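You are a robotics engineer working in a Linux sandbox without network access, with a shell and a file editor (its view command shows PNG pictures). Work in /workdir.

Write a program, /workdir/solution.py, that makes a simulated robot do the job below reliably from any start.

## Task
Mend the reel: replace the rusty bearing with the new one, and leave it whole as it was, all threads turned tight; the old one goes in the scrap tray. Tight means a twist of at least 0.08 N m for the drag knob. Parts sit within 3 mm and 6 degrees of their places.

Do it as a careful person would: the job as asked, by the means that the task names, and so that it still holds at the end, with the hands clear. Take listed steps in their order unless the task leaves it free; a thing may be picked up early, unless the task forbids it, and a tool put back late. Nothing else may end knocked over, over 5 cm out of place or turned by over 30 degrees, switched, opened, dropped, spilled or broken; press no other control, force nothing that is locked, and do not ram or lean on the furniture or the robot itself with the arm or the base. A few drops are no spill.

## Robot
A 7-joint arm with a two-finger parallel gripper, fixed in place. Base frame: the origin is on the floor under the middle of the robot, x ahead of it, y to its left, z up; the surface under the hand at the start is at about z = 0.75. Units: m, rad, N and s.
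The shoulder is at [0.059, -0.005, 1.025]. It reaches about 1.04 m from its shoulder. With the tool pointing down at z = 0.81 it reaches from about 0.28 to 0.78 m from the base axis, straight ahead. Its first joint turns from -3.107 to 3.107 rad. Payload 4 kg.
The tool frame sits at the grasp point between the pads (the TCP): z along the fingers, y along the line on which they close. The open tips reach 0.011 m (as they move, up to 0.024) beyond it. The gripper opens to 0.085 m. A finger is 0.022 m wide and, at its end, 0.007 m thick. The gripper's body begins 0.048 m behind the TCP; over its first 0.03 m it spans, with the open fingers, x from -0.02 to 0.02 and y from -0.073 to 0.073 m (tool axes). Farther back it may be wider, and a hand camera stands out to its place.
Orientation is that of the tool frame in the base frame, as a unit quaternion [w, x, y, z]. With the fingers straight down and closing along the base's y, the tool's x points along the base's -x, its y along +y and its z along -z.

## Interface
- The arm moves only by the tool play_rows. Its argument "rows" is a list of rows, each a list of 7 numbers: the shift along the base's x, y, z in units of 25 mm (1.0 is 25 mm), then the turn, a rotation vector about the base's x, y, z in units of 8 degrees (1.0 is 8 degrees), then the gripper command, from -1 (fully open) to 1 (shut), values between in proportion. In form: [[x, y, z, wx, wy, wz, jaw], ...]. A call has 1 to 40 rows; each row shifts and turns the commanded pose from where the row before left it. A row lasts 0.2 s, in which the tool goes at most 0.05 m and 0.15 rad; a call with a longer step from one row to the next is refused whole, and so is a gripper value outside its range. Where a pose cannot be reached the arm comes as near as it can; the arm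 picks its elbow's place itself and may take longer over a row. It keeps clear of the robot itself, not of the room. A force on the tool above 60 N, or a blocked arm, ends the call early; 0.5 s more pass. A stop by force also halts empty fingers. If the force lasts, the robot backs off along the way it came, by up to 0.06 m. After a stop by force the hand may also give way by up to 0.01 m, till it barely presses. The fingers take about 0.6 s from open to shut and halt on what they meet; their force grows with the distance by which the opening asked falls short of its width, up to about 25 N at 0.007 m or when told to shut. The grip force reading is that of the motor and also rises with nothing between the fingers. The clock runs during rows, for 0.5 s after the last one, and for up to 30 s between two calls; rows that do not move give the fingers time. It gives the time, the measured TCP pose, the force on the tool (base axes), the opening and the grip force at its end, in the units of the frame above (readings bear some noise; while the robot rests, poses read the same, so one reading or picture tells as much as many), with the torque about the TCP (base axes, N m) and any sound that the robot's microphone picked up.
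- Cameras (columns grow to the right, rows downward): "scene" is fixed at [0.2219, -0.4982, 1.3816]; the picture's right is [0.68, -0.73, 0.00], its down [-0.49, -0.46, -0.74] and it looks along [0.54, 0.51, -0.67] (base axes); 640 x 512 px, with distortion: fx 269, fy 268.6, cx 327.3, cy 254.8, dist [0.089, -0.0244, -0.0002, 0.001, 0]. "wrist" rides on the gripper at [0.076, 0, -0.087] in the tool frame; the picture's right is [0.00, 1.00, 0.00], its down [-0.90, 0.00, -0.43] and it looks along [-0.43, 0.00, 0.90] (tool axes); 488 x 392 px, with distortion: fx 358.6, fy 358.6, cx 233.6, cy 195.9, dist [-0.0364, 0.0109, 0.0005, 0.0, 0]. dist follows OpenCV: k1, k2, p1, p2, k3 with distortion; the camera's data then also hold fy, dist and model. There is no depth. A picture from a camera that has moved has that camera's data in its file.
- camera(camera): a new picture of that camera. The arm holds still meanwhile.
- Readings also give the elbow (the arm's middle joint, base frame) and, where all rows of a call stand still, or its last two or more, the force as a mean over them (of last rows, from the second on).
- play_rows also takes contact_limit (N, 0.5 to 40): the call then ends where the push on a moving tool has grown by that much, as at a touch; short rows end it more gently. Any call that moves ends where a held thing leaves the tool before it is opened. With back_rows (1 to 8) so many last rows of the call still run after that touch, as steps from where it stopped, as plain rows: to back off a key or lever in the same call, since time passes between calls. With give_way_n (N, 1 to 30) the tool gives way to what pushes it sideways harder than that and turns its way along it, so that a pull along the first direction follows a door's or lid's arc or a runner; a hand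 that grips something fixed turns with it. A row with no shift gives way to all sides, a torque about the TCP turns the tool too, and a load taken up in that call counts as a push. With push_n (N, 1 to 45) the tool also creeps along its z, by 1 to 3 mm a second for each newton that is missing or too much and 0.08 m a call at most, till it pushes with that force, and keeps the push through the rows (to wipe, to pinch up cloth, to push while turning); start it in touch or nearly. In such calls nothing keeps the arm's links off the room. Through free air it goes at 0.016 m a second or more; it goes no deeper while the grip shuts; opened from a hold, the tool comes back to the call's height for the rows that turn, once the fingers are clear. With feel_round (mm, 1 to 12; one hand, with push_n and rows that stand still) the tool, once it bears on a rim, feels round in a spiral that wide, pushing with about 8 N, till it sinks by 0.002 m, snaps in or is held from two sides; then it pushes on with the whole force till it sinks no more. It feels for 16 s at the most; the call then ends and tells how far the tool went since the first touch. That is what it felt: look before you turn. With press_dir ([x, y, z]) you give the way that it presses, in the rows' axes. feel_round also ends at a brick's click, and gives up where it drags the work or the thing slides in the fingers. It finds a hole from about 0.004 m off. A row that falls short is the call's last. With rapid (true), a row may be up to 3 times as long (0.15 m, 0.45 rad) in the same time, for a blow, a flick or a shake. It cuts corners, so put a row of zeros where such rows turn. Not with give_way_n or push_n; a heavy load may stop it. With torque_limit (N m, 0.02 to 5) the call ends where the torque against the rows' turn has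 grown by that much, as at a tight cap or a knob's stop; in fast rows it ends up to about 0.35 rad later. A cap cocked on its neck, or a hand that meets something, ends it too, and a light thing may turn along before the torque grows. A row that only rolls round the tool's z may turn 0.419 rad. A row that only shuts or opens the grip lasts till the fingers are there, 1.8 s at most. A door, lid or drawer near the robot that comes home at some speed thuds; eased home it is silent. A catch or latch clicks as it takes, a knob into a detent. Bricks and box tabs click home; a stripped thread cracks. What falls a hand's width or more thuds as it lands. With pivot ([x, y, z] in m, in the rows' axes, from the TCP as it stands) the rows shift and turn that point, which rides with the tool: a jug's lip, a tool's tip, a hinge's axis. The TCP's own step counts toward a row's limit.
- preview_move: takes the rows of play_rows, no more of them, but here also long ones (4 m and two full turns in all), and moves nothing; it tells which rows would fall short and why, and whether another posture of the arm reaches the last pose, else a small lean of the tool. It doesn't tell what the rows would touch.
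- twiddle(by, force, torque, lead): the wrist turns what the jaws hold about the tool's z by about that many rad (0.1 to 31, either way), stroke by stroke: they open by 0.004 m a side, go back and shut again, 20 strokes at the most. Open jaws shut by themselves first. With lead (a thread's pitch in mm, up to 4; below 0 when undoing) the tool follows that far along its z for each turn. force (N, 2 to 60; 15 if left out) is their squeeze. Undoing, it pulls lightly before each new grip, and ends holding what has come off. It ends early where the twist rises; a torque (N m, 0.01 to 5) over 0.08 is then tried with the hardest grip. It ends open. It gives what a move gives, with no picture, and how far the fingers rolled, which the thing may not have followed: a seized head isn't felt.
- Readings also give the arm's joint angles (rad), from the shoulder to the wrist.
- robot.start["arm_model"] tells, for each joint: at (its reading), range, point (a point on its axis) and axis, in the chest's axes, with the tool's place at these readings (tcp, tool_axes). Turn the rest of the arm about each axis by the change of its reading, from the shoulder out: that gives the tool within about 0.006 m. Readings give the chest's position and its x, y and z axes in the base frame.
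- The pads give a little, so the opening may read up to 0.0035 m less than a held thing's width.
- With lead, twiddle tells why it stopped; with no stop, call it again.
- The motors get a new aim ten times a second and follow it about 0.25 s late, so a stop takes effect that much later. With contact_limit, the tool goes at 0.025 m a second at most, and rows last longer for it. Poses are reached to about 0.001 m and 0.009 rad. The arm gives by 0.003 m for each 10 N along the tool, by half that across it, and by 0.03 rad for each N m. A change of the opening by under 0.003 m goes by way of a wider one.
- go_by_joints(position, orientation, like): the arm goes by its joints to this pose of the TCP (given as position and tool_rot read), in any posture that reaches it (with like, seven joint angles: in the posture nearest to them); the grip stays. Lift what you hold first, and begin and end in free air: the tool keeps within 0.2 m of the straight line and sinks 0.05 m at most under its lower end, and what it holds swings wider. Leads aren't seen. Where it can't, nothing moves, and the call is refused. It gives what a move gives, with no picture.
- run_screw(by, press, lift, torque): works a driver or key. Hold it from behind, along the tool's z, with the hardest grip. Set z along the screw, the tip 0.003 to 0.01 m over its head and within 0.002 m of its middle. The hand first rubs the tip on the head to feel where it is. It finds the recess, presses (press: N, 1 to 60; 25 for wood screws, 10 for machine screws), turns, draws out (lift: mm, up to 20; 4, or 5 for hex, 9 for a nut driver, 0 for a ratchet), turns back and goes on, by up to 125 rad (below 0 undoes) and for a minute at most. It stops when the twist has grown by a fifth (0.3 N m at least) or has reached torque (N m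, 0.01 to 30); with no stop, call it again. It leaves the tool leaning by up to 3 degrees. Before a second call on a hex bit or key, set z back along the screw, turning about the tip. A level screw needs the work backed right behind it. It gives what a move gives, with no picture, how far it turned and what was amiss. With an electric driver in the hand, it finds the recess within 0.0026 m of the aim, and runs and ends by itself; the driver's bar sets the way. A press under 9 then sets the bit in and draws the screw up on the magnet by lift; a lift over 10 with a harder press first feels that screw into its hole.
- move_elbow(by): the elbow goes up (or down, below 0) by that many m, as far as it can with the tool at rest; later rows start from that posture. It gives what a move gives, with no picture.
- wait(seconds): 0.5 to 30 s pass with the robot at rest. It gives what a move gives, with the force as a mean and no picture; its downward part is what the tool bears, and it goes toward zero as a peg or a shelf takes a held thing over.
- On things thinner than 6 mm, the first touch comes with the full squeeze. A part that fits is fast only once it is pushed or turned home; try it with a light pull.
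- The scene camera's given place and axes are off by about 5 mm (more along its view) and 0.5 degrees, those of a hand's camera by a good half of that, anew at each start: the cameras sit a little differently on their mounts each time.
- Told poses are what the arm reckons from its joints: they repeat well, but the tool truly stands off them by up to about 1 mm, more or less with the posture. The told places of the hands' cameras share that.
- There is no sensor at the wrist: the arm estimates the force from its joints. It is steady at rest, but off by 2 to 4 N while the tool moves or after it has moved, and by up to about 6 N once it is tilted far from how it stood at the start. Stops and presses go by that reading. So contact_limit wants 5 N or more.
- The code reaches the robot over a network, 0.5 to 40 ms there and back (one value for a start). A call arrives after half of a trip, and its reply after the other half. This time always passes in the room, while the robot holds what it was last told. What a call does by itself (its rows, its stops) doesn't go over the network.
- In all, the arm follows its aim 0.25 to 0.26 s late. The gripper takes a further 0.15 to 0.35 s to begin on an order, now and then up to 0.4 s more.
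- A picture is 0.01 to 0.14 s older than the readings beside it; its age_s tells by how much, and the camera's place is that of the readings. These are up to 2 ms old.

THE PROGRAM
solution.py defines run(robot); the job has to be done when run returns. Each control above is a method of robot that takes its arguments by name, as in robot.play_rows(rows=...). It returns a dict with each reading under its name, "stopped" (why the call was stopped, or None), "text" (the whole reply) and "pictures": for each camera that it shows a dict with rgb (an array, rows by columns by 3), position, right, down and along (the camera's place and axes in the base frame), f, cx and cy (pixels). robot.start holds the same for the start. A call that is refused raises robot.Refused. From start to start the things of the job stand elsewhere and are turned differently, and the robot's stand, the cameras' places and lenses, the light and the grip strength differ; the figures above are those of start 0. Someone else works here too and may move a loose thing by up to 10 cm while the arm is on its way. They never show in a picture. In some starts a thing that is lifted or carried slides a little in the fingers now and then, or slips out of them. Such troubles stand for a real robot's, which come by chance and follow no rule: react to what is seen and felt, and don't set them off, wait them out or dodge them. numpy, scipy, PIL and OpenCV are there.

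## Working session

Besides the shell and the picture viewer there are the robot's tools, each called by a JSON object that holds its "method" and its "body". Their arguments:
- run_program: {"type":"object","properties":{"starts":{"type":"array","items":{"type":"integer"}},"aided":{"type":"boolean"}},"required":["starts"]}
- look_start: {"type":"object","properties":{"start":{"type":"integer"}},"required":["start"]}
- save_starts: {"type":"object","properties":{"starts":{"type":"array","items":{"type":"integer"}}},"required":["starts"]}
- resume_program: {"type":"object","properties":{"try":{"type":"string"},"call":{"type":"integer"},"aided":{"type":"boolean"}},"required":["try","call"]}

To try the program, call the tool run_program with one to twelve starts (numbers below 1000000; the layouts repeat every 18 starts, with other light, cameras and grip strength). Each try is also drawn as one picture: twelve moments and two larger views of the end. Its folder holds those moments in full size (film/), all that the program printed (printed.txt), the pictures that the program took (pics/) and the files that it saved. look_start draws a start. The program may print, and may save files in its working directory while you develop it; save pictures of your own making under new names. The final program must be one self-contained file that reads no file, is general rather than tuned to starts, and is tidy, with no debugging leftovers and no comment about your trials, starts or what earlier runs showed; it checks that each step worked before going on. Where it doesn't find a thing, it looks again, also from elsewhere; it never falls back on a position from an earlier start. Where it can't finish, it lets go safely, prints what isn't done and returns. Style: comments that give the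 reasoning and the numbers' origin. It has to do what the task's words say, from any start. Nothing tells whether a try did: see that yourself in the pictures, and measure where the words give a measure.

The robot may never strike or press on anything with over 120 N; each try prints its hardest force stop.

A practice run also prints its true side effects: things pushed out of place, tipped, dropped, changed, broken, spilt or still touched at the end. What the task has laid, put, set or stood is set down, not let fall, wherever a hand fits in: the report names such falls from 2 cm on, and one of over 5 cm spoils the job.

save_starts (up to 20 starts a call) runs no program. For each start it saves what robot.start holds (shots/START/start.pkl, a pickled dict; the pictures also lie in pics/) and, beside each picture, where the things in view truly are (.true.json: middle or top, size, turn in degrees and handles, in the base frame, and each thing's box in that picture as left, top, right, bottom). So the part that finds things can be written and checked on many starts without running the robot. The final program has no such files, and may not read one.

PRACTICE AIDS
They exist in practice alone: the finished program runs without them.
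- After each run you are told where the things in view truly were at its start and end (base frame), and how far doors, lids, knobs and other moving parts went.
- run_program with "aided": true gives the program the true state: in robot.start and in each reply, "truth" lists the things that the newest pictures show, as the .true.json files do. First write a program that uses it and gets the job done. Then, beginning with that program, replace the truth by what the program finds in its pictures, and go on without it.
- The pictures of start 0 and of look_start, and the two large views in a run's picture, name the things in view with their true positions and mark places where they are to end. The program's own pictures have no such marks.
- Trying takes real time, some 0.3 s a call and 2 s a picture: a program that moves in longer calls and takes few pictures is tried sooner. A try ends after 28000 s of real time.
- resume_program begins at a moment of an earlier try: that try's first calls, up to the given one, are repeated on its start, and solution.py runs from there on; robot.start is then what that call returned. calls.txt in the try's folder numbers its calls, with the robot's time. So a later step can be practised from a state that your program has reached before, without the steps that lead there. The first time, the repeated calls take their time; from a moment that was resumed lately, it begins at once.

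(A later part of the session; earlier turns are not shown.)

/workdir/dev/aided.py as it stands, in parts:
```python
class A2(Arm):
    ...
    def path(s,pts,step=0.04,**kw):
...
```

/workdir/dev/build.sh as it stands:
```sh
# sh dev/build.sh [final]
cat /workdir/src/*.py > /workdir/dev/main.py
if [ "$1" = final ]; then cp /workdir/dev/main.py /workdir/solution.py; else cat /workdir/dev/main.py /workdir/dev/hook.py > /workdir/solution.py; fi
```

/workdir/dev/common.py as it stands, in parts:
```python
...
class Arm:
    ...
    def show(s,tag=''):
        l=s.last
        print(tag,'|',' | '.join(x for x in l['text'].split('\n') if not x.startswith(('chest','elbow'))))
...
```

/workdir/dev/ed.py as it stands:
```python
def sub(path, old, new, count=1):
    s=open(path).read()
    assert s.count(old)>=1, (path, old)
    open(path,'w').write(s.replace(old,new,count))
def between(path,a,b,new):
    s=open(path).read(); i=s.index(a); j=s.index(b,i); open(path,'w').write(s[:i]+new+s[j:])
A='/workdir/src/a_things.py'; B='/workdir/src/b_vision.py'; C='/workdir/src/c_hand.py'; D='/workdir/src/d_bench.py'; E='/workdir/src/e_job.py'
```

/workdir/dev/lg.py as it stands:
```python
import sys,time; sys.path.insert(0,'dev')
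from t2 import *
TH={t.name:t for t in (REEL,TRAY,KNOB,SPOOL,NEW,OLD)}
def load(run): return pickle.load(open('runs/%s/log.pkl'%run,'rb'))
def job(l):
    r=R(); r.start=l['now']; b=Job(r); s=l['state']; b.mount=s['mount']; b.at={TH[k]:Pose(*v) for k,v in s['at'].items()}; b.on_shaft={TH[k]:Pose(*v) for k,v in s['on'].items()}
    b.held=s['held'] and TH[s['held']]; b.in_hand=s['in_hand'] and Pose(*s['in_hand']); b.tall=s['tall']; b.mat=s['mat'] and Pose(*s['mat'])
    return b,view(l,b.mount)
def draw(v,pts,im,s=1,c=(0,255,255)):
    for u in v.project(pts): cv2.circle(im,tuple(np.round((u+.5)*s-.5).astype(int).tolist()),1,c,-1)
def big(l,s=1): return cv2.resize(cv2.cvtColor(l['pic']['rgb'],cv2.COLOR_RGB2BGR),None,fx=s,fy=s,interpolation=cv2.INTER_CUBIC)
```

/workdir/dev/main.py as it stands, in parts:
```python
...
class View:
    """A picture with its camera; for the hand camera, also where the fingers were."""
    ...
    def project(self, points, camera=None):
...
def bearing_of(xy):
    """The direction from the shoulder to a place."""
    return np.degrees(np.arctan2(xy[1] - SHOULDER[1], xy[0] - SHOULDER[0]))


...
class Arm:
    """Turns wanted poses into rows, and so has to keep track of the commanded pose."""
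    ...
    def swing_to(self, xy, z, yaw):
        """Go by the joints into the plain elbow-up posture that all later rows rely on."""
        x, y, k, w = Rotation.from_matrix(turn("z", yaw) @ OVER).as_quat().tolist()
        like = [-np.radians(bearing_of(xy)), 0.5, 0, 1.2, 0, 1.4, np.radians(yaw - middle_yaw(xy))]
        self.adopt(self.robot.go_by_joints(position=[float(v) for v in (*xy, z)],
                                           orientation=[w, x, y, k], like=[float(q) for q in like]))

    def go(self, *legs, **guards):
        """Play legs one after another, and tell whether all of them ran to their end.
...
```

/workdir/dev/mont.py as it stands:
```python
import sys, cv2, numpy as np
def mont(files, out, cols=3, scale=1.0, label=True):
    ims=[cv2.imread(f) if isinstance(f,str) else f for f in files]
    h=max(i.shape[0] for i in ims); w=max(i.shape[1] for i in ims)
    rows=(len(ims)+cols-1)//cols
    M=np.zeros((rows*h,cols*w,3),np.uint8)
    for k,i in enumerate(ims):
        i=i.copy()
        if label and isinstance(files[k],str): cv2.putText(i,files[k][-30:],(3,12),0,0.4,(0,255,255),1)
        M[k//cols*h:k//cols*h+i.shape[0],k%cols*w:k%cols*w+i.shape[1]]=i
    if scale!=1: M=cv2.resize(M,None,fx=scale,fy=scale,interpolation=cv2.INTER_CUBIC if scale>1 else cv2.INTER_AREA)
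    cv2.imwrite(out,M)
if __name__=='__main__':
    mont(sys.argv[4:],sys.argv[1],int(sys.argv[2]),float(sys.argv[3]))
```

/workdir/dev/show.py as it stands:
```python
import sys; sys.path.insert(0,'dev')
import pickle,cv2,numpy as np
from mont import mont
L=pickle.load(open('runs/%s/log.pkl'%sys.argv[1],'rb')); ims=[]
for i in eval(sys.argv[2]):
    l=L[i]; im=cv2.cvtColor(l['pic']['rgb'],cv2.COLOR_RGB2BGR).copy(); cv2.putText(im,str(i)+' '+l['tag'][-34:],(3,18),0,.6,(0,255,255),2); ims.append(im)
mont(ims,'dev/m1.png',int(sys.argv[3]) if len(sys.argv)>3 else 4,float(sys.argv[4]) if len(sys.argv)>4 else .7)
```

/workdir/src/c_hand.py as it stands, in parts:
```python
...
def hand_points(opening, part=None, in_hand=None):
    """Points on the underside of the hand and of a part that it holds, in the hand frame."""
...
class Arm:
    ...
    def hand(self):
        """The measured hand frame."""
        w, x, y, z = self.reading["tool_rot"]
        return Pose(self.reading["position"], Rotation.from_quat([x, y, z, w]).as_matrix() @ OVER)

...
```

{"method": "run_program", "body": {"starts": [1,2,3,4,5,6,7,8,9,11], "aided": true}}

```text
start 1: the program ran to its end; ended at 209 s after 102 calls; force stops 0; side effects: none; picture: runs/016_start1/film.png
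truly, at the start (base frame, m): new bearing middle [0.61, -0.235, 0.771], turned -90.0 degrees; reel spool middle [0.575, -0.37, 0.89], turned -90.0 degrees; drag knob middle [0.575, -0.37, 0.927], turned -90.0 degrees; scrap tray top [0.51, -0.505, 0.764], turned -90.0 degrees; fishing reel middle [0.589, -0.367, 0.842], turned -90.0 degrees; reel work board middle [0.565, -0.37, 0.761], turned -90.0 degrees; scrap tray middle [0.51, -0.505, 0.768], turned -90.0 degrees
truly, at the end (base frame, m): new bearing middle [0.609, -0.235, 0.771], turned -90.0 degrees; reel spool middle [0.492, -0.257, 0.784], turned -90.0 degrees; drag knob middle [0.554, -0.217, 0.773], turned -180.0 degrees; rusty bearing middle [0.476, -0.423, 0.763], turned -90.0 degrees; scrap tray top [0.509, -0.505, 0.764], turned -90.0 degrees; fishing reel middle [0.588, -0.366, 0.842], turned -90.0 degrees; reel work board middle [0.564, -0.37, 0.761], turned -90.0 degrees; scrap tray middle [0.509, -0.505, 0.768], turned -90.0 degrees; scale hook middle [0.731, -0.383, 0.757], turned to -0.1 degrees (shut -100.0, open 100.0)
truly, parts that move: scale hook turns from -100 (shut) to 100 (open) degrees: -0.1 at the start, -0.1 to -0.1 on the way, -0.1 at the end; battery lid turns from 0 (shut) to 120 (open) degrees: -0 at the start, -0 to -0 on the way, -0 at the end; scale power button slides from 0 (shut) to 2 (open) mm: -0 at the start, -0 to -0 on the way, -0 at the end; scale zero button slides from 0 (shut) to 2 (open) mm: -0 at the start, -0 to -0 on the way, -0 at the end; scale unit button slides from 0 (shut) to 2 (open) mm: -0 at the start, -0 to -0 on the way, -0 at the end; load stem slides from -1 (shut) to 6 (open) mm: -0 at the start, -0 to -0 on the way, -0 at the end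; battery lid catch turns from 0 (shut) to 30 (open) degrees: -0 at the start, -0 to -0 on the way, -0 at the end; scale ring turns from -100 (shut) to 100 (open) degrees: 15.1 at the start, 15.1 to 15.1 on the way, 15.1 at the end
 81 170.7 feel spool 0.6 0.0 -45.4 true ('0.7 0.2 -45.3', 0)
 93 189.4 RAISED Failed the old bearing is stuck move:old/fetch:old
Stopped, because the old bearing is stuck. Not done: put the rusty bearing in the tray; fit the new bearing; put the spool back; screw the drag knob tight.
102 209.3 end, cpu 9

start 2: the program ran to its end; ended at 376 s after 188 calls; force stops 0; side effects: none; picture: runs/016_start2/film.png
truly, at the start (base frame, m): new bearing middle [0.51, -0.135, 0.771], turned -90.0 degrees; reel spool middle [0.475, -0.27, 0.89], turned -90.0 degrees; drag knob middle [0.475, -0.27, 0.927], turned -90.0 degrees; scrap tray top [0.41, -0.405, 0.764], turned -90.0 degrees; fishing reel middle [0.489, -0.267, 0.842], turned -90.0 degrees
truly, at the end (base frame, m): reel spool middle [0.476, -0.269, 0.89], turned -91.0 degrees; drag knob middle [0.475, -0.269, 0.927], turned 89.0 degrees; rusty bearing middle [0.411, -0.404, 0.767], turned -90.0 degrees; scrap tray top [0.41, -0.404, 0.764], turned -90.0 degrees; fishing reel middle [0.489, -0.265, 0.842], turned -90.0 degrees; reel work board middle [0.465, -0.269, 0.761], turned -90.0 degrees; scrap tray middle [0.41, -0.404, 0.768], turned -90.0 degrees; scale hook middle [0.631, -0.283, 0.757], turned to -0.1 degrees (shut -100.0, open 100.0)
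truly, parts that move: scale hook turns from -100 (shut) to 100 (open) degrees: -0.1 at the start, -0.1 to -0.1 on the way, -0.1 at the end; battery lid turns from 0 (shut) to 120 (open) degrees: -0 at the start, -0 to -0 on the way, -0 at the end; scale power button slides from 0 (shut) to 2 (open) mm: -0 at the start, -0 to -0 on the way, -0 at the end; scale zero button slides from 0 (shut) to 2 (open) mm: -0 at the start, -0 to -0 on the way, -0 at the end; scale unit button slides from 0 (shut) to 2 (open) mm: -0 at the start, -0 to -0 on the way, -0 at the end; scale ring turns from -100 (shut) to 100 (open) degrees: 15.1 at the start, 15.1 to 15.1 on the way, 15.1 at the end; load stem slides from -1 (shut) to 6 (open) mm: -0 at the start, -0 to -0 on the way, -0 at the end; battery lid catch turns from 0 (shut) to 30 (open) degrees: -0 at the start, -0 to -0 on the way, -0 at the end
The reel is mended, and the rusty bearing lies in the tray.
188 376.2 end, cpu 10

start 3: the program ran to its end; ended at 403 s after 197 calls; force stops 0; side effects: none; picture: runs/016_start3/film.png
truly, at the start (base frame, m): new bearing middle [0.56, -0.235, 0.771], turned -90.0 degrees; reel spool middle [0.525, -0.37, 0.89], turned -90.0 degrees; drag knob middle [0.525, -0.37, 0.927], turned -90.0 degrees; scrap tray top [0.46, -0.505, 0.764], turned -90.0 degrees
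truly, at the end (base frame, m): reel spool middle [0.526, -0.369, 0.89], turned -90.0 degrees; drag knob middle [0.526, -0.369, 0.927], turned 89.0 degrees; rusty bearing middle [0.462, -0.504, 0.767], turned -90.0 degrees; scrap tray top [0.461, -0.505, 0.764], turned -90.0 degrees; fishing reel middle [0.54, -0.366, 0.842], turned -90.0 degrees; reel work board middle [0.515, -0.37, 0.761], turned -90.0 degrees; scrap tray middle [0.461, -0.505, 0.768], turned -90.0 degrees; scale hook middle [0.681, -0.383, 0.757], turned to -0.1 degrees (shut -100.0, open 100.0); battery lid middle [0.75, -0.385, 0.778], turned to -0.0 degrees (shut 0.0, open 120.0)
truly, parts that move: scale hook turns from -100 (shut) to 100 (open) degrees: -0.1 at the start, -0.1 to -0.1 on the way, -0.1 at the end; battery lid turns from 0 (shut) to 120 (open) degrees: -0 at the start, -0 to -0 on the way, -0 at the end; scale power button slides from 0 (shut) to 2 (open) mm: -0 at the start, -0 to -0 on the way, -0 at the end; scale zero button slides from 0 (shut) to 2 (open) mm: -0 at the start, -0 to -0 on the way, -0 at the end; scale unit button slides from 0 (shut) to 2 (open) mm: -0 at the start, -0 to -0 on the way, -0 at the end; load stem slides from -1 (shut) to 6 (open) mm: -0 at the start, -0 to -0 on the way, -0 at the end; battery lid catch turns from 0 (shut) to 30 (open) degrees: -0 at the start, -0 to -0 on the way, -0 at the end; scale ring turns from -100 (shut) to 100 (open) degrees: 15.1 at the start, 15.1 to 15.1 on the way, 15.1 at the end
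The reel is mended, and the rusty bearing lies in the tray.
197 402.9 end, cpu 11

start 4: the program ran to its end; ended at 401 s after 202 calls; force stops 0; side effects: none; picture: runs/016_start4/film.png
truly, at the start (base frame, m): new bearing middle [0.56, -0.235, 0.771], turned -90.0 degrees; reel spool middle [0.525, -0.37, 0.89], turned -90.0 degrees; drag knob middle [0.525, -0.37, 0.927], turned -90.0 degrees; scrap tray top [0.46, -0.505, 0.764], turned -90.0 degrees; scrap tray middle [0.46, -0.505, 0.768], turned -90.0 degrees; fishing reel middle [0.539, -0.366, 0.842], turned -90.0 degrees; reel work board middle [0.515, -0.37, 0.761], turned -90.0 degrees
truly, at the end (base frame, m): reel spool middle [0.523, -0.371, 0.89], turned -91.0 degrees; drag knob middle [0.524, -0.371, 0.927], turned -90.0 degrees; rusty bearing middle [0.459, -0.505, 0.767], turned -90.0 degrees; scrap tray top [0.459, -0.506, 0.764], turned -90.0 degrees; fishing reel middle [0.538, -0.367, 0.842], turned -90.0 degrees; reel work board middle [0.514, -0.371, 0.761], turned -90.0 degrees; scrap tray middle [0.459, -0.506, 0.768], turned -90.0 degrees; scale hook middle [0.681, -0.383, 0.757], turned to -0.1 degrees (shut -100.0, open 100.0)
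truly, parts that move: scale hook turns from -100 (shut) to 100 (open) degrees: -0.1 at the start, -0.1 to -0.1 on the way, -0.1 at the end; battery lid turns from 0 (shut) to 120 (open) degrees: -0 at the start, -0 to -0 on the way, -0 at the end; scale power button slides from 0 (shut) to 2 (open) mm: -0 at the start, -0 to -0 on the way, -0 at the end; scale zero button slides from 0 (shut) to 2 (open) mm: -0 at the start, -0 to -0 on the way, -0 at the end; scale unit button slides from 0 (shut) to 2 (open) mm: -0 at the start, -0 to -0 on the way, -0 at the end; scale ring turns from -100 (shut) to 100 (open) degrees: 15.1 at the start, 15.1 to 15.1 on the way, 15.1 at the end; load stem slides from -1 (shut) to 6 (open) mm: -0 at the start, -0 to -0 on the way, -0 at the end; battery lid catch turns from 0 (shut) to 30 (open) degrees: -0 at the start, -0 to -0 on the way, -0 at the end
The reel is mended, and the rusty bearing lies in the tray.
202 400.7 end, cpu 11

start 5: the program ran to its end; ended at 449 s after 209 calls; force stops 0; side effects: none; picture: runs/016_start5/film.png
truly, at the start (base frame, m): new bearing middle [0.66, -0.235, 0.771], turned -90.0 degrees; reel spool middle [0.625, -0.37, 0.89], turned -90.0 degrees; drag knob middle [0.625, -0.37, 0.927], turned -90.0 degrees; scrap tray top [0.56, -0.505, 0.764], turned -90.0 degrees
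truly, at the end (base frame, m): reel spool middle [0.624, -0.371, 0.89], turned -88.0 degrees; drag knob middle [0.624, -0.371, 0.927], turned -90.0 degrees; rusty bearing middle [0.559, -0.503, 0.767], turned -90.0 degrees; scrap tray top [0.559, -0.506, 0.764], turned -90.0 degrees; fishing reel middle [0.638, -0.367, 0.842], turned -90.0 degrees; reel work board middle [0.615, -0.371, 0.761], turned -90.0 degrees; scrap tray middle [0.559, -0.506, 0.768], turned -90.0 degrees; scale hook middle [0.781, -0.383, 0.757], turned to -0.1 degrees (shut -100.0, open 100.0)
truly, parts that move: scale hook turns from -100 (shut) to 100 (open) degrees: -0.1 at the start, -0.1 to -0.1 on the way, -0.1 at the end; battery lid turns from 0 (shut) to 120 (open) degrees: -0 at the start, -0 to -0 on the way, -0 at the end; scale power button slides from 0 (shut) to 2 (open) mm: -0 at the start, -0 to -0 on the way, -0 at the end; scale zero button slides from 0 (shut) to 2 (open) mm: -0 at the start, -0 to -0 on the way, -0 at the end; scale unit button slides from 0 (shut) to 2 (open) mm: -0 at the start, -0 to -0 on the way, -0 at the end; scale ring turns from -100 (shut) to 100 (open) degrees: 15.1 at the start, 15.1 to 15.1 on the way, 15.1 at the end; load stem slides from -1 (shut) to 6 (open) mm: -0 at the start, -0 to -0 on the way, -0 at the end; battery lid catch turns from 0 (shut) to 30 (open) degrees: -0 at the start, -0 to -0 on the way, -0 at the end
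 69 154.4 EVENT move:drag/park/touch_down 604.2 -219.4 834.8 ['stopped in row 3: the held thing left the tool; the commanded pose is now the measured one']
 69 154.4 RAISED Slipped  move:drag/park/touch_down
133 262.1 EVENT move:spool/refit/approach:reel/travel 550.8 -270.9 982.6 ['stopped in row 7: the held thing left the tool; the commanded pose is now the measured one']
133 262.1 RAISED Slipped  move:spool/refit/approach:reel/travel
The reel is mended, and the rusty bearing lies in the tray.
209 448.7 end, cpu 14

start 6: the program ran to its end; ended at 435 s after 197 calls; force stops 0; side effects: none; picture: runs/016_start6/film.png
truly, at the start (base frame, m): new bearing middle [0.61, -0.285, 0.771], turned -90.0 degrees; reel spool middle [0.575, -0.42, 0.89], turned -90.0 degrees; drag knob middle [0.575, -0.42, 0.927], turned -90.0 degrees; scrap tray top [0.51, -0.555, 0.764], turned -90.0 degrees
truly, at the end (base frame, m): reel spool middle [0.575, -0.422, 0.89], turned -90.0 degrees; drag knob middle [0.576, -0.421, 0.927], turned -90.0 degrees; rusty bearing middle [0.512, -0.555, 0.767], turned -90.0 degrees; scrap tray top [0.511, -0.556, 0.764], turned -90.0 degrees; fishing reel middle [0.59, -0.418, 0.842], turned -90.0 degrees; reel work board middle [0.566, -0.421, 0.761], turned -90.0 degrees; scrap tray middle [0.511, -0.556, 0.768], turned -90.0 degrees; scale hook middle [0.731, -0.433, 0.757], turned to -0.1 degrees (shut -100.0, open 100.0); battery lid middle [0.8, -0.435, 0.778], turned to -0.0 degrees (shut 0.0, open 120.0)
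truly, parts that move: scale hook turns from -100 (shut) to 100 (open) degrees: -0.1 at the start, -0.1 to -0.1 on the way, -0.1 at the end; battery lid turns from 0 (shut) to 120 (open) degrees: -0 at the start, -0 to -0 on the way, -0 at the end; scale power button slides from 0 (shut) to 2 (open) mm: -0 at the start, -0 to -0 on the way, -0 at the end; scale zero button slides from 0 (shut) to 2 (open) mm: -0 at the start, -0 to -0 on the way, -0 at the end; scale unit button slides from 0 (shut) to 2 (open) mm: -0 at the start, -0 to -0 on the way, -0 at the end; scale ring turns from -100 (shut) to 100 (open) degrees: 15.1 at the start, 15.1 to 15.1 on the way, 15.1 at the end; load stem slides from -1 (shut) to 6 (open) mm: -0 at the start, -0 to -0 on the way, -0 at the end; battery lid catch turns from 0 (shut) to 30 (open) degrees: -0 at the start, -0 to -0 on the way, -0 at the end
The reel is mended, and the rusty bearing lies in the tray.
197 435.2 end, cpu 11

start 7: the program ran to its end; ended at 295 s after 154 calls; force stops 0; side effects: none; picture: runs/016_start7/film.png
truly, at the start (base frame, m): new bearing middle [0.56, -0.135, 0.771], turned -90.0 degrees; reel spool middle [0.525, -0.27, 0.89], turned -90.0 degrees; drag knob middle [0.525, -0.27, 0.927], turned -90.0 degrees; scrap tray top [0.46, -0.405, 0.764], turned -90.0 degrees; fishing reel middle [0.539, -0.267, 0.842], turned -90.0 degrees; reel work board middle [0.515, -0.27, 0.761], turned -90.0 degrees; scrap tray middle [0.46, -0.405, 0.768], turned -90.0 degrees
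truly, at the end (base frame, m): reel spool middle [0.525, -0.269, 0.89], turned -90.0 degrees; drag knob middle [0.545, -0.399, 0.773], turned 90.0 degrees; rusty bearing middle [0.46, -0.397, 0.767], turned -91.0 degrees; scrap tray top [0.46, -0.405, 0.764], turned -90.0 degrees; fishing reel middle [0.539, -0.266, 0.842], turned -90.0 degrees; reel work board middle [0.515, -0.27, 0.761], turned -90.0 degrees; scrap tray middle [0.46, -0.405, 0.768], turned -90.0 degrees; scale hook middle [0.681, -0.283, 0.757], turned to -0.1 degrees (shut -100.0, open 100.0)
truly, parts that move: scale hook turns from -100 (shut) to 100 (open) degrees: -0.1 at the start, -0.1 to -0.1 on the way, -0.1 at the end; battery lid turns from 0 (shut) to 120 (open) degrees: -0 at the start, -0 to -0 on the way, -0 at the end; scale power button slides from 0 (shut) to 2 (open) mm: -0 at the start, -0 to -0 on the way, -0 at the end; scale zero button slides from 0 (shut) to 2 (open) mm: -0 at the start, -0 to -0 on the way, -0 at the end; scale unit button slides from 0 (shut) to 2 (open) mm: -0 at the start, -0 to -0 on the way, -0 at the end; load stem slides from -1 (shut) to 6 (open) mm: -0 at the start, -0 to -0 on the way, -0 at the end; battery lid catch turns from 0 (shut) to 30 (open) degrees: -0 at the start, -0 to -0 on the way, -0 at the end; scale ring turns from -100 (shut) to 100 (open) degrees: 15.1 at the start, 15.1 to 15.1 on the way, 15.1 at the end
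134 252.7 TRUE MOVE drag knob [0.597, -0.402, 0.773] [0.545, -0.399, 0.773] 90.0 0
152 289.4 RAISED Failed the fingers do not get round the drag knob move:drag/fetch:drag/reach_for:drag
Stopped, because the fingers do not get round the drag knob. Not done: screw the drag knob tight.
154 294.5 end, cpu 11

start 8: the program ran to its end; ended at 403 s after 198 calls; force stops 0; side effects: none; picture: runs/016_start8/film.png
truly, at the start (base frame, m): new bearing middle [0.61, -0.235, 0.771], turned -90.0 degrees; reel spool middle [0.575, -0.37, 0.89], turned -90.0 degrees; drag knob middle [0.575, -0.37, 0.927], turned -90.0 degrees; scrap tray top [0.51, -0.505, 0.764], turned -90.0 degrees; fishing reel middle [0.589, -0.367, 0.842], turned -90.0 degrees; scrap tray middle [0.51, -0.505, 0.768], turned -90.0 degrees; reel work board middle [0.565, -0.37, 0.761], turned -90.0 degrees
truly, at the end (base frame, m): reel spool middle [0.574, -0.371, 0.89], turned -90.0 degrees; drag knob middle [0.575, -0.371, 0.927], turned 90.0 degrees; rusty bearing middle [0.509, -0.505, 0.767], turned -90.0 degrees; scrap tray top [0.509, -0.506, 0.764], turned -90.0 degrees; fishing reel middle [0.589, -0.367, 0.842], turned -90.0 degrees; reel work board middle [0.565, -0.371, 0.761], turned -90.0 degrees; scrap tray middle [0.509, -0.506, 0.768], turned -90.0 degrees; scale hook middle [0.731, -0.383, 0.757], turned to -0.1 degrees (shut -100.0, open 100.0)
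truly, parts that move: scale hook turns from -100 (shut) to 100 (open) degrees: -0.1 at the start, -0.1 to -0.1 on the way, -0.1 at the end; battery lid turns from 0 (shut) to 120 (open) degrees: -0 at the start, -0 to -0 on the way, -0 at the end; scale zero button slides from 0 (shut) to 2 (open) mm: -0 at the start, -0 to -0 on the way, -0 at the end; scale power button slides from 0 (shut) to 2 (open) mm: -0 at the start, -0 to -0 on the way, -0 at the end; scale unit button slides from 0 (shut) to 2 (open) mm: -0 at the start, -0 to -0 on the way, -0 at the end; load stem slides from -1 (shut) to 6 (open) mm: -0 at the start, -0 to -0 on the way, -0 at the end; battery lid catch turns from 0 (shut) to 30 (open) degrees: -0 at the start, -0 to -0 on the way, -0 at the end; scale ring turns from -100 (shut) to 100 (open) degrees: 15.1 at the start, 15.1 to 15.1 on the way, 15.1 at the end
The reel is mended, and the rusty bearing lies in the tray.
198 403.1 end, cpu 10

start 9: the program ran to its end; ended at 422 s after 191 calls; force stops 0; side effects: none; picture: runs/016_start9/film.png
truly, at the start (base frame, m): new bearing middle [0.71, -0.135, 0.771], turned -90.0 degrees; reel spool middle [0.675, -0.27, 0.89], turned -90.0 degrees; drag knob middle [0.675, -0.27, 0.927], turned -90.0 degrees; scrap tray top [0.61, -0.405, 0.764], turned -90.0 degrees
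truly, at the end (base frame, m): reel spool middle [0.675, -0.27, 0.89], turned -90.0 degrees; drag knob middle [0.675, -0.27, 0.927], turned -90.0 degrees; rusty bearing middle [0.61, -0.404, 0.767], turned -90.0 degrees; scrap tray top [0.61, -0.405, 0.764], turned -90.0 degrees; fishing reel middle [0.689, -0.266, 0.842], turned -90.0 degrees; reel work board middle [0.665, -0.27, 0.761], turned -90.0 degrees; scrap tray middle [0.61, -0.405, 0.768], turned -90.0 degrees; scale hook middle [0.831, -0.283, 0.757], turned to -0.1 degrees (shut -100.0, open 100.0)
truly, parts that move: scale hook turns from -100 (shut) to 100 (open) degrees: -0.1 at the start, -0.1 to -0.1 on the way, -0.1 at the end; battery lid turns from 0 (shut) to 120 (open) degrees: -0 at the start, -0 to -0 on the way, -0 at the end; scale power button slides from 0 (shut) to 2 (open) mm: -0 at the start, -0 to -0 on the way, -0 at the end; scale zero button slides from 0 (shut) to 2 (open) mm: -0 at the start, -0 to -0 on the way, -0 at the end; scale unit button slides from 0 (shut) to 2 (open) mm: -0 at the start, -0 to -0 on the way, -0 at the end; load stem slides from -1 (shut) to 6 (open) mm: -0 at the start, -0 to -0 on the way, -0 at the end; battery lid catch turns from 0 (shut) to 30 (open) degrees: -0 at the start, -0 to -0 on the way, -0 at the end; scale ring turns from -100 (shut) to 100 (open) degrees: 15.1 at the start, 15.1 to 15.1 on the way, 15.1 at the end
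130 261.2 TRUE MOVE drag knob [0.651, -0.12, 0.773] [0.593, -0.153, 0.773] 155.0 0
The reel is mended, and the rusty bearing lies in the tray.
191 421.9 end, cpu 11

start 11: the program ran to its end; ended at 419 s after 189 calls; force stops 0; side effects: none; picture: runs/016_start11/film.png
truly, at the start (base frame, m): new bearing middle [0.71, -0.135, 0.771], turned -90.0 degrees; reel spool middle [0.675, -0.27, 0.89], turned -90.0 degrees; drag knob middle [0.675, -0.27, 0.927], turned -90.0 degrees; scrap tray top [0.635, -0.099, 0.764], turned -166.0 degrees
truly, at the end (base frame, m): reel spool middle [0.676, -0.269, 0.89], turned -90.0 degrees; drag knob middle [0.676, -0.269, 0.927], turned 73.0 degrees; rusty bearing middle [0.635, -0.098, 0.767], turned -76.0 degrees; scrap tray top [0.636, -0.099, 0.764], turned -166.0 degrees; fishing reel middle [0.69, -0.266, 0.842], turned -90.0 degrees; reel work board middle [0.666, -0.27, 0.761], turned -90.0 degrees; scrap tray middle [0.636, -0.099, 0.768], turned -166.0 degrees; scale hook middle [0.831, -0.283, 0.757], turned to -0.1 degrees (shut -100.0, open 100.0)
truly, parts that move: scale hook turns from -100 (shut) to 100 (open) degrees: -0.1 at the start, -0.1 to -0.1 on the way, -0.1 at the end; battery lid turns from 0 (shut) to 120 (open) degrees: -0 at the start, -0 to -0 on the way, -0 at the end; scale power button slides from 0 (shut) to 2 (open) mm: -0 at the start, -0 to -0 on the way, -0 at the end; scale zero button slides from 0 (shut) to 2 (open) mm: -0 at the start, -0 to -0 on the way, -0 at the end; scale unit button slides from 0 (shut) to 2 (open) mm: -0 at the start, -0 to -0 on the way, -0 at the end; scale ring turns from -100 (shut) to 100 (open) degrees: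 15.1 at the start, 15.1 to 15.1 on the way, 15.1 at the end; load stem slides from -1 (shut) to 6 (open) mm: -0 at the start, -0 to -0 on the way, -0 at the end; battery lid catch turns from 0 (shut) to 30 (open) degrees: -0 at the start, -0 to -0 on the way, -0 at the end
The reel is mended, and the rusty bearing lies in the tray.
189 419.2 end, cpu 10
```

```bash
cd /workdir; cp -r src /tmp/src_v2; echo == 1; awk '$1>=85 && $1<=97' runs/016_start1/trace.txt | cut -c1-230; echo == 7; awk '$1>=132' runs/016_start7/trace.txt | cut -c1-200 | head -40; echo == 11; grep -A40 "picture.*move:drag/refit/approach" runs/016_start11/trace.txt | cut -c1-180 | head -18; grep "torque_limit" runs/016_start11/trace.txt | cut -c1-200
```

```text
== 1
 85 175.7 picture 13 move:spool/park/let_go:spool
 85 175.7 find spool at 491.0 -257.3 760.0 yaw -92.4 err -1.0 -0.3 0.0 true ([0.492, -0.257, 0.784], -90.0, 0) cpu 0.0
 86 178.2    travel play_rows 9  p 573.5 -369.4 955.7 yaw 270.2 q7 109 F -0.7 -0.4 -0.6 Tz -0.05 o 0.0404 
 87 178.2 picture 14 move:old/fetch:old/reach_for:old/approach:old
 87 178.2 find reel at 573.2 -369.6 760.0 yaw -0.1 true ([0.588, -0.366, 0.842], -90.0, 0) cpu 0.0
 87 178.2 find old bearing at 573.2 -369.6 876.0 yaw 0.6 on shaft err -0.8 0.4 0.5 true ([0.574, -0.37, 0.879], -90.0, 0) cpu 0.1
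 88 179.6    travel play_rows 4  p 573.2 -370.1 956.1 yaw 270.0 q7 109 F -0.2 -0.8 1.2 Tz 0.0 o 0.0404 
 89 183.4    reach_for:old play_rows 16 {'contact_limit': 6} p 573.1 -370.0 896.2 yaw 270.0 q7 106 F -0.5 -0.4 1.3 Tz 0.09 o 0.0404 
 90 184.5    close_on:old play_rows 1  p 573.5 -369.7 896.3 yaw 270.0 q7 106 F 2.2 -1.0 1.0 Tz 0.02 o 0.0208 
 91 187.0    fetch:old play_rows 12 {'contact_limit': 10} p 573.7 -369.9 928.0 yaw 270.0 q7 107 F 2.9 -1.4 0.2 Tz -0.07 o 0.0208 stopped in row 10: the force on the tool changed by as much as was asked; the commanded pose now lies
 92 188.2    fetch:old play_rows 5 {'contact_limit': 10} p 573.8 -370.0 927.7 yaw 270.0 q7 107 F 1.8 -2.1 0.9 Tz -0.06 o 0.0208 stopped in row 3: the force on the tool changed by as much as was asked; the commanded pose now lies o
 93 189.4    fetch:old play_rows 5 {'contact_limit': 10} p 573.6 -369.7 929.1 yaw 270.0 q7 108 F 3.3 -2.6 0.5 Tz -0.09 o 0.0208 stopped in row 3: the force on the tool changed by as much as was asked; the commanded pose now lies o
 93 189.4 RAISED Failed the old bearing is stuck move:old/fetch:old
 94 192.0    travel play_rows 8  p 476.1 -422.4 843.4 yaw 270.0 q7 110 F 0.4 -0.6 0.6 Tz 0.0 o 0.0208 
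 95 192.0 picture 15 withdraw/park
 95 192.0 feel old bearing -0.2 0.0 -21.0 true ('-0.4 -0.1 -20.9', 0)
 96 196.1    touch_down play_rows 18 {'contact_limit': 6} p 475.5 -422.5 783.8 yaw 270.0 q7 108 F 0.5 -0.4 2.8 Tz -0.03 o 0.0208 stopped in row 17: the force on the tool changed by as much as was asked; the commanded pose now lies
 97 196.1 picture 16 withdraw/park/touch_down
 97 196.1 feel old bearing -0.2 0.0 -20.7 true ('-0.5 0.5 -20.3', 0)
 97 196.1 touch_down 0.003062838845635185
== 7
132 248.9    travel play_rows 4  p 596.5 -401.1 859.8 yaw 269.7 q7 105 F -0.2 -0.4 -1.1 Tz -0.01 o 0.048 
133 252.7    reach_for:drag play_rows 16 {'contact_limit': 6} p 596.6 -401.1 799.6 yaw 269.7 q7 102 F -3.1 1.5 -1.2 Tz 0.0 o 0.048 
134 252.7 picture 29 move:drag/fetch:drag/reach_for:drag
134 252.7 TRUE MOVE drag knob [0.597, -0.402, 0.773] [0.545, -0.399, 0.773] 90.0 0
134 252.7 find drag knob not found true ([0.545, -0.399, 0.773], 90.0, 0) cpu 0.2
135 254.4    reach_for:drag play_rows 5  p 596.6 -400.9 860.0 yaw 269.7 q7 105 F -1.3 -0.9 -0.1 Tz -0.02 o 0.048 
136 255.6    travel play_rows 3  p 596.4 -401.1 860.0 yaw 269.7 q7 105 F -1.2 -0.9 0.5 Tz 0.01 o 0.048 
137 255.6 picture 30 move:drag/fetch:drag/reach_for:drag/approach:drag
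137 255.6 find drag knob at 544.5 -397.8 760.0 yaw 90.3 err -0.5 1.2 0.0 true ([0.545, -0.399, 0.773], 90.0, 0) cpu 0.4
138 262.8    travel play_rows 31  p 544.4 -398.4 949.4 yaw 90.2 q7 -71 F -1.2 -1.3 -0.3 Tz -0.02 o 0.048 
139 262.8 picture 31 move:drag/fetch:drag/reach_for:drag/approach:drag
139 262.8 find drag knob at 545.0 -398.7 760.0 yaw 89.9 err 0.0 0.3 0.0 true ([0.545, -0.399, 0.773], 90.0, 0) cpu 0.0
140 264.2    travel play_rows 4  p 544.5 -399.2 948.6 yaw 89.7 q7 -72 F -1.7 -1.2 -0.2 Tz 0.0 o 0.048 
141 268.3    reach_for:drag play_rows 34 {'contact_limit': 6} p 544.4 -399.4 879.2 yaw 89.8 q7 -75 F -1.9 -0.2 -0.6 Tz 0.11 o 0.048 stopped in row 18: the force on the tool changed by as much as was a
142 269.8    reach_for:drag play_rows 5  p 544.7 -399.2 948.6 yaw 89.8 q7 -71 F -1.0 1.1 -2.1 Tz -0.01 o 0.048 
143 271.0    travel play_rows 3  p 544.5 -399.4 948.2 yaw 89.8 q7 -71 F -0.8 1.0 -1.9 Tz 0.04 o 0.048 
144 271.0 picture 32 move:drag/fetch:drag/reach_for:drag/approach:drag
144 271.0 find drag knob at 545.2 -398.5 760.0 yaw 90.3 err 0.2 0.5 0.0 true ([0.545, -0.399, 0.773], 90.0, 0) cpu 0.0
145 272.4    travel play_rows 4  p 545.2 -399.0 949.3 yaw 90.3 q7 -71 F -0.7 0.0 -1.8 Tz -0.02 o 0.048 
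146 277.5    reach_for:drag play_rows 34 {'contact_limit': 6} p 544.8 -399.1 851.2 yaw 90.0 q7 -76 F -0.6 0.4 -2.1 Tz -0.01 o 0.048 stopped in row 23: the force on the tool changed by as much as was a
147 279.4    reach_for:drag play_rows 7  p 544.7 -397.9 950.5 yaw 90.5 q7 -71 F -0.5 1.8 0.4 Tz 0.0 o 0.048 
148 280.6    travel play_rows 3  p 544.6 -398.3 950.4 yaw 90.5 q7 -71 F -0.7 1.2 0.1 Tz -0.02 o 0.048 
149 280.6 picture 33 move:drag/fetch:drag/reach_for:drag/approach:drag
149 280.6 find drag knob at 544.9 -398.7 760.0 yaw 90.1 err -0.1 0.3 0.0 true ([0.545, -0.399, 0.773], 90.0, 0) cpu 0.0
150 282.0    travel play_rows 4  p 544.5 -398.2 949.5 yaw 90.0 q7 -71 F -0.6 0.8 -0.6 Tz 0.04 o 0.048 
151 287.5    reach_for:drag play_rows 34 {'contact_limit': 6} p 544.5 -399.0 845.0 yaw 89.8 q7 -76 F -0.9 -1.2 0.1 Tz 0.11 o 0.048 stopped in row 25: the force on the tool changed by as much as was as
152 289.4    reach_for:drag play_rows 7  p 544.8 -398.5 949.1 yaw 90.0 q7 -71 F -0.8 0.4 -0.9 Tz 0.0 o 0.048 
152 289.4 RAISED Failed the fingers do not get round the drag knob move:drag/fetch:drag/reach_for:drag
153 290.4    withdraw play_rows 1  p 544.7 -398.5 949.1 yaw 90.0 q7 -71 F -0.6 0.2 -0.4 Tz 0.01 o 0.0519 
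154 294.5    travel play_rows 17  p 438.1 -220.2 1100.0 yaw 0.5 q7 -161 F -0.9 -0.6 0.0 Tz -0.04 o 0.0519 
154 294.5 end, cpu 11
== 11
140 275.2 picture 31 move:drag/refit/approach:reel
140 275.2 feel drag knob -0.4 0.0 -38.6 true ('-0.5 -0.3 -39.4', 0)
140 275.2 find reel at 676.0 -269.0 760.0 yaw 0.2 true ([0.689, -0.267, 0.842], -90.0, 0) cpu 0.1
141 276.6    travel play_rows 4  p 676.1 -269.4 976.7 yaw 269.9 q7 109 F 0.1 -0.5 0.8 Tz 0.01 o 0.0099 
142 278.9    touch_down play_rows 9 {'contact_limit': 6} p 675.4 -270.1 959.0 yaw 269.9 q7 108 F -1.9 -1.7 -2.2 Tz 0.04 o 0.0099 stopped in row 9: the force on the tool changed by 
143 278.9 picture 32 move:drag/refit/touch_down
143 278.9 feel drag knob -0.4 0.0 -38.0 true ('-0.0 -0.4 -39.0', 0)
143 278.9 touch_down 0.001030887670499303
144 279.7    catch_thread play_rows 1  p 676.6 -268.2 962.8 yaw 270.0 q7 108 F -1.0 0.2 3.3 Tz -0.14 o 0.0099 
145 283.3    wind play_rows 8  p 675.2 -270.1 958.5 yaw 89.4 q7 -59 F -2.9 -1.7 -1.9 Tz 0.11 o 0.0099 
146 284.0    comes_free play_rows 1  p 675.3 -270.1 958.5 yaw 89.4 q7 -59 F -2.6 -2.1 -4.6 Tz 0.09 o 0.0099 
146 284.0 comes_free False
146 284.0 catch_thread True
147 288.9    take_wing play_rows 10  p 675.9 -269.2 960.1 yaw 270.3 q7 107 F -0.3 0.1 0.0 Tz -0.03 o 0.048 
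148 290.2    close_on:drag play_rows 1  p 675.3 -269.1 960.9 yaw 270.0 q7 107 F -1.6 -0.1 0.3 Tz -0.01 o 0.0099 
149 293.7    wind play_rows 8  p 675.4 -270.7 960.5 yaw 89.5 q7 -59 F -1.8 -4.0 1.2 Tz 0.07 o 0.0099 
150 298.5    take_wing play_rows 10  p 676.3 -269.4 960.8 yaw 270.2 q7 107 F 0.1 0.1 0.9 Tz -0.05 o 0.048 
151 300.0    close_on:drag play_rows 1  p 675.3 -269.0 960.6 yaw 270.2 q7 107 F -2.4 0.4 1.9 Tz -0.04 o 0.0099 
182 403.9    wind play_rows 40 {'torque_limit': 0.25} p 676.0 -268.9 956.0 yaw 252.4 q7 91 F -0.7 -0.4 1.8 Tz 0.09 o 0.0099 stopped in row 40: the torque grew by the amount asked; the commanded pose i
185 408.1    wind play_rows 40 {'torque_limit': 0.25} p 676.0 -269.1 953.4 yaw 252.4 q7 91 F -0.9 -1.9 1.7 Tz 0.15 o 0.0099 stopped in row 3: the torque grew by the amount asked; the commanded pose is
```

```bash
cd /workdir && python3 dev/show.py 016_start7 "range(26,34)"
```

```text
(no output)
```

View /workdir/dev/m1.png

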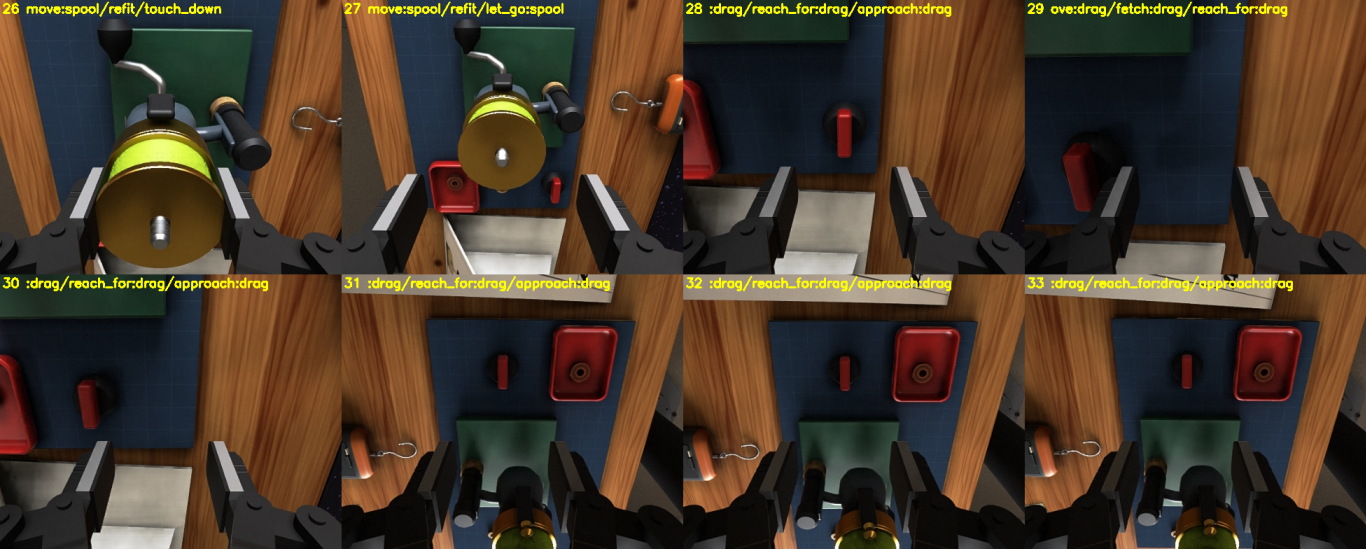

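```bash
cd /workdir
cat dev/main.py > solution.py; cat >> solution.py <<'EOF'

import pickle
def run(robot):
    a=Arm(robot); out=[]
    p=robot.start['pictures']['scene']; c=np.array(p['position'])
    xy=np.array([0.42,-0.30]); a.swing_to(xy,1.2,bearing_of(xy)+60)
    view=np.degrees(np.arctan2(*(xy-c[:2])[::-1]))
    for yaw,pitch,o,z in ((view,0,.048,1.25),(view+90,0,.048,1.25),(view+180,0,.048,1.25),(view+180,0,.028,1.25),(view+180,0,.075,1.25),(view+180,0,.048,1.12)):
        a.go(dict(yaw=yaw,pitch=pitch,opening=o,z=z)); r=robot.camera(camera='scene'); out.append(dict(pic=r['pictures']['scene'],now=a.reading))
    pickle.dump(out,open('log.pkl','wb'))
EOF
```

```text
(no output)
```

{"method": "run_program", "body": {"starts": [0], "aided": true}}

```text
start 0: the program ran to its end; ended at 25 s after 13 calls; force stops 0; side effects: none; picture: runs/017_start0/film.png
truly, at the start (base frame, m): new bearing middle [0.66, -0.135, 0.771], turned -90.0 degrees; reel spool middle [0.625, -0.27, 0.89], turned -90.0 degrees; drag knob middle [0.625, -0.27, 0.927], turned -90.0 degrees; scrap tray top [0.56, -0.405, 0.764], turned -90.0 degrees
truly, at the end (base frame, m): new bearing middle [0.66, -0.135, 0.771], turned -90.0 degrees; reel spool middle [0.625, -0.27, 0.89], turned -90.0 degrees; drag knob middle [0.625, -0.27, 0.927], turned -90.0 degrees; scrap tray top [0.56, -0.405, 0.764], turned -90.0 degrees; scrap tray middle [0.56, -0.405, 0.768], turned -90.0 degrees; fishing reel middle [0.639, -0.267, 0.842], turned -90.0 degrees; reel work board middle [0.615, -0.27, 0.761], turned -90.0 degrees
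```

```bash
cd /workdir && sh dev/build.sh && ls runs | tail -3 && python3 - <<'EOF'
import sys; sys.path.insert(0,'/workdir/dev')
from lg import *
L=load('017_start0'); ims=[]
for l in L:
    h=hand(l); v=View(l['pic']); s=4; im=big(l,s)
    im=np.clip(255*(im/255.)**.6,0,255).astype(np.uint8)
    draw(v,h(hand_points(l['now']['opening'])),im,s)
    for z in np.arange(0,.3,.02): draw(v,h(np.array([[0,0,z]])),im,s,(0,0,255))
    c=(v.project(h(np.array([[0,0,.06]])))[0]*s).astype(int); x0=max(0,c[0]-330); y0=max(0,c[1]-400)
    ims.append(im[y0:y0+640,x0:x0+660])
mont(ims,'dev/m1.png',3,1)
EOF
```

```text
016_start8
016_start9
017_start0
```

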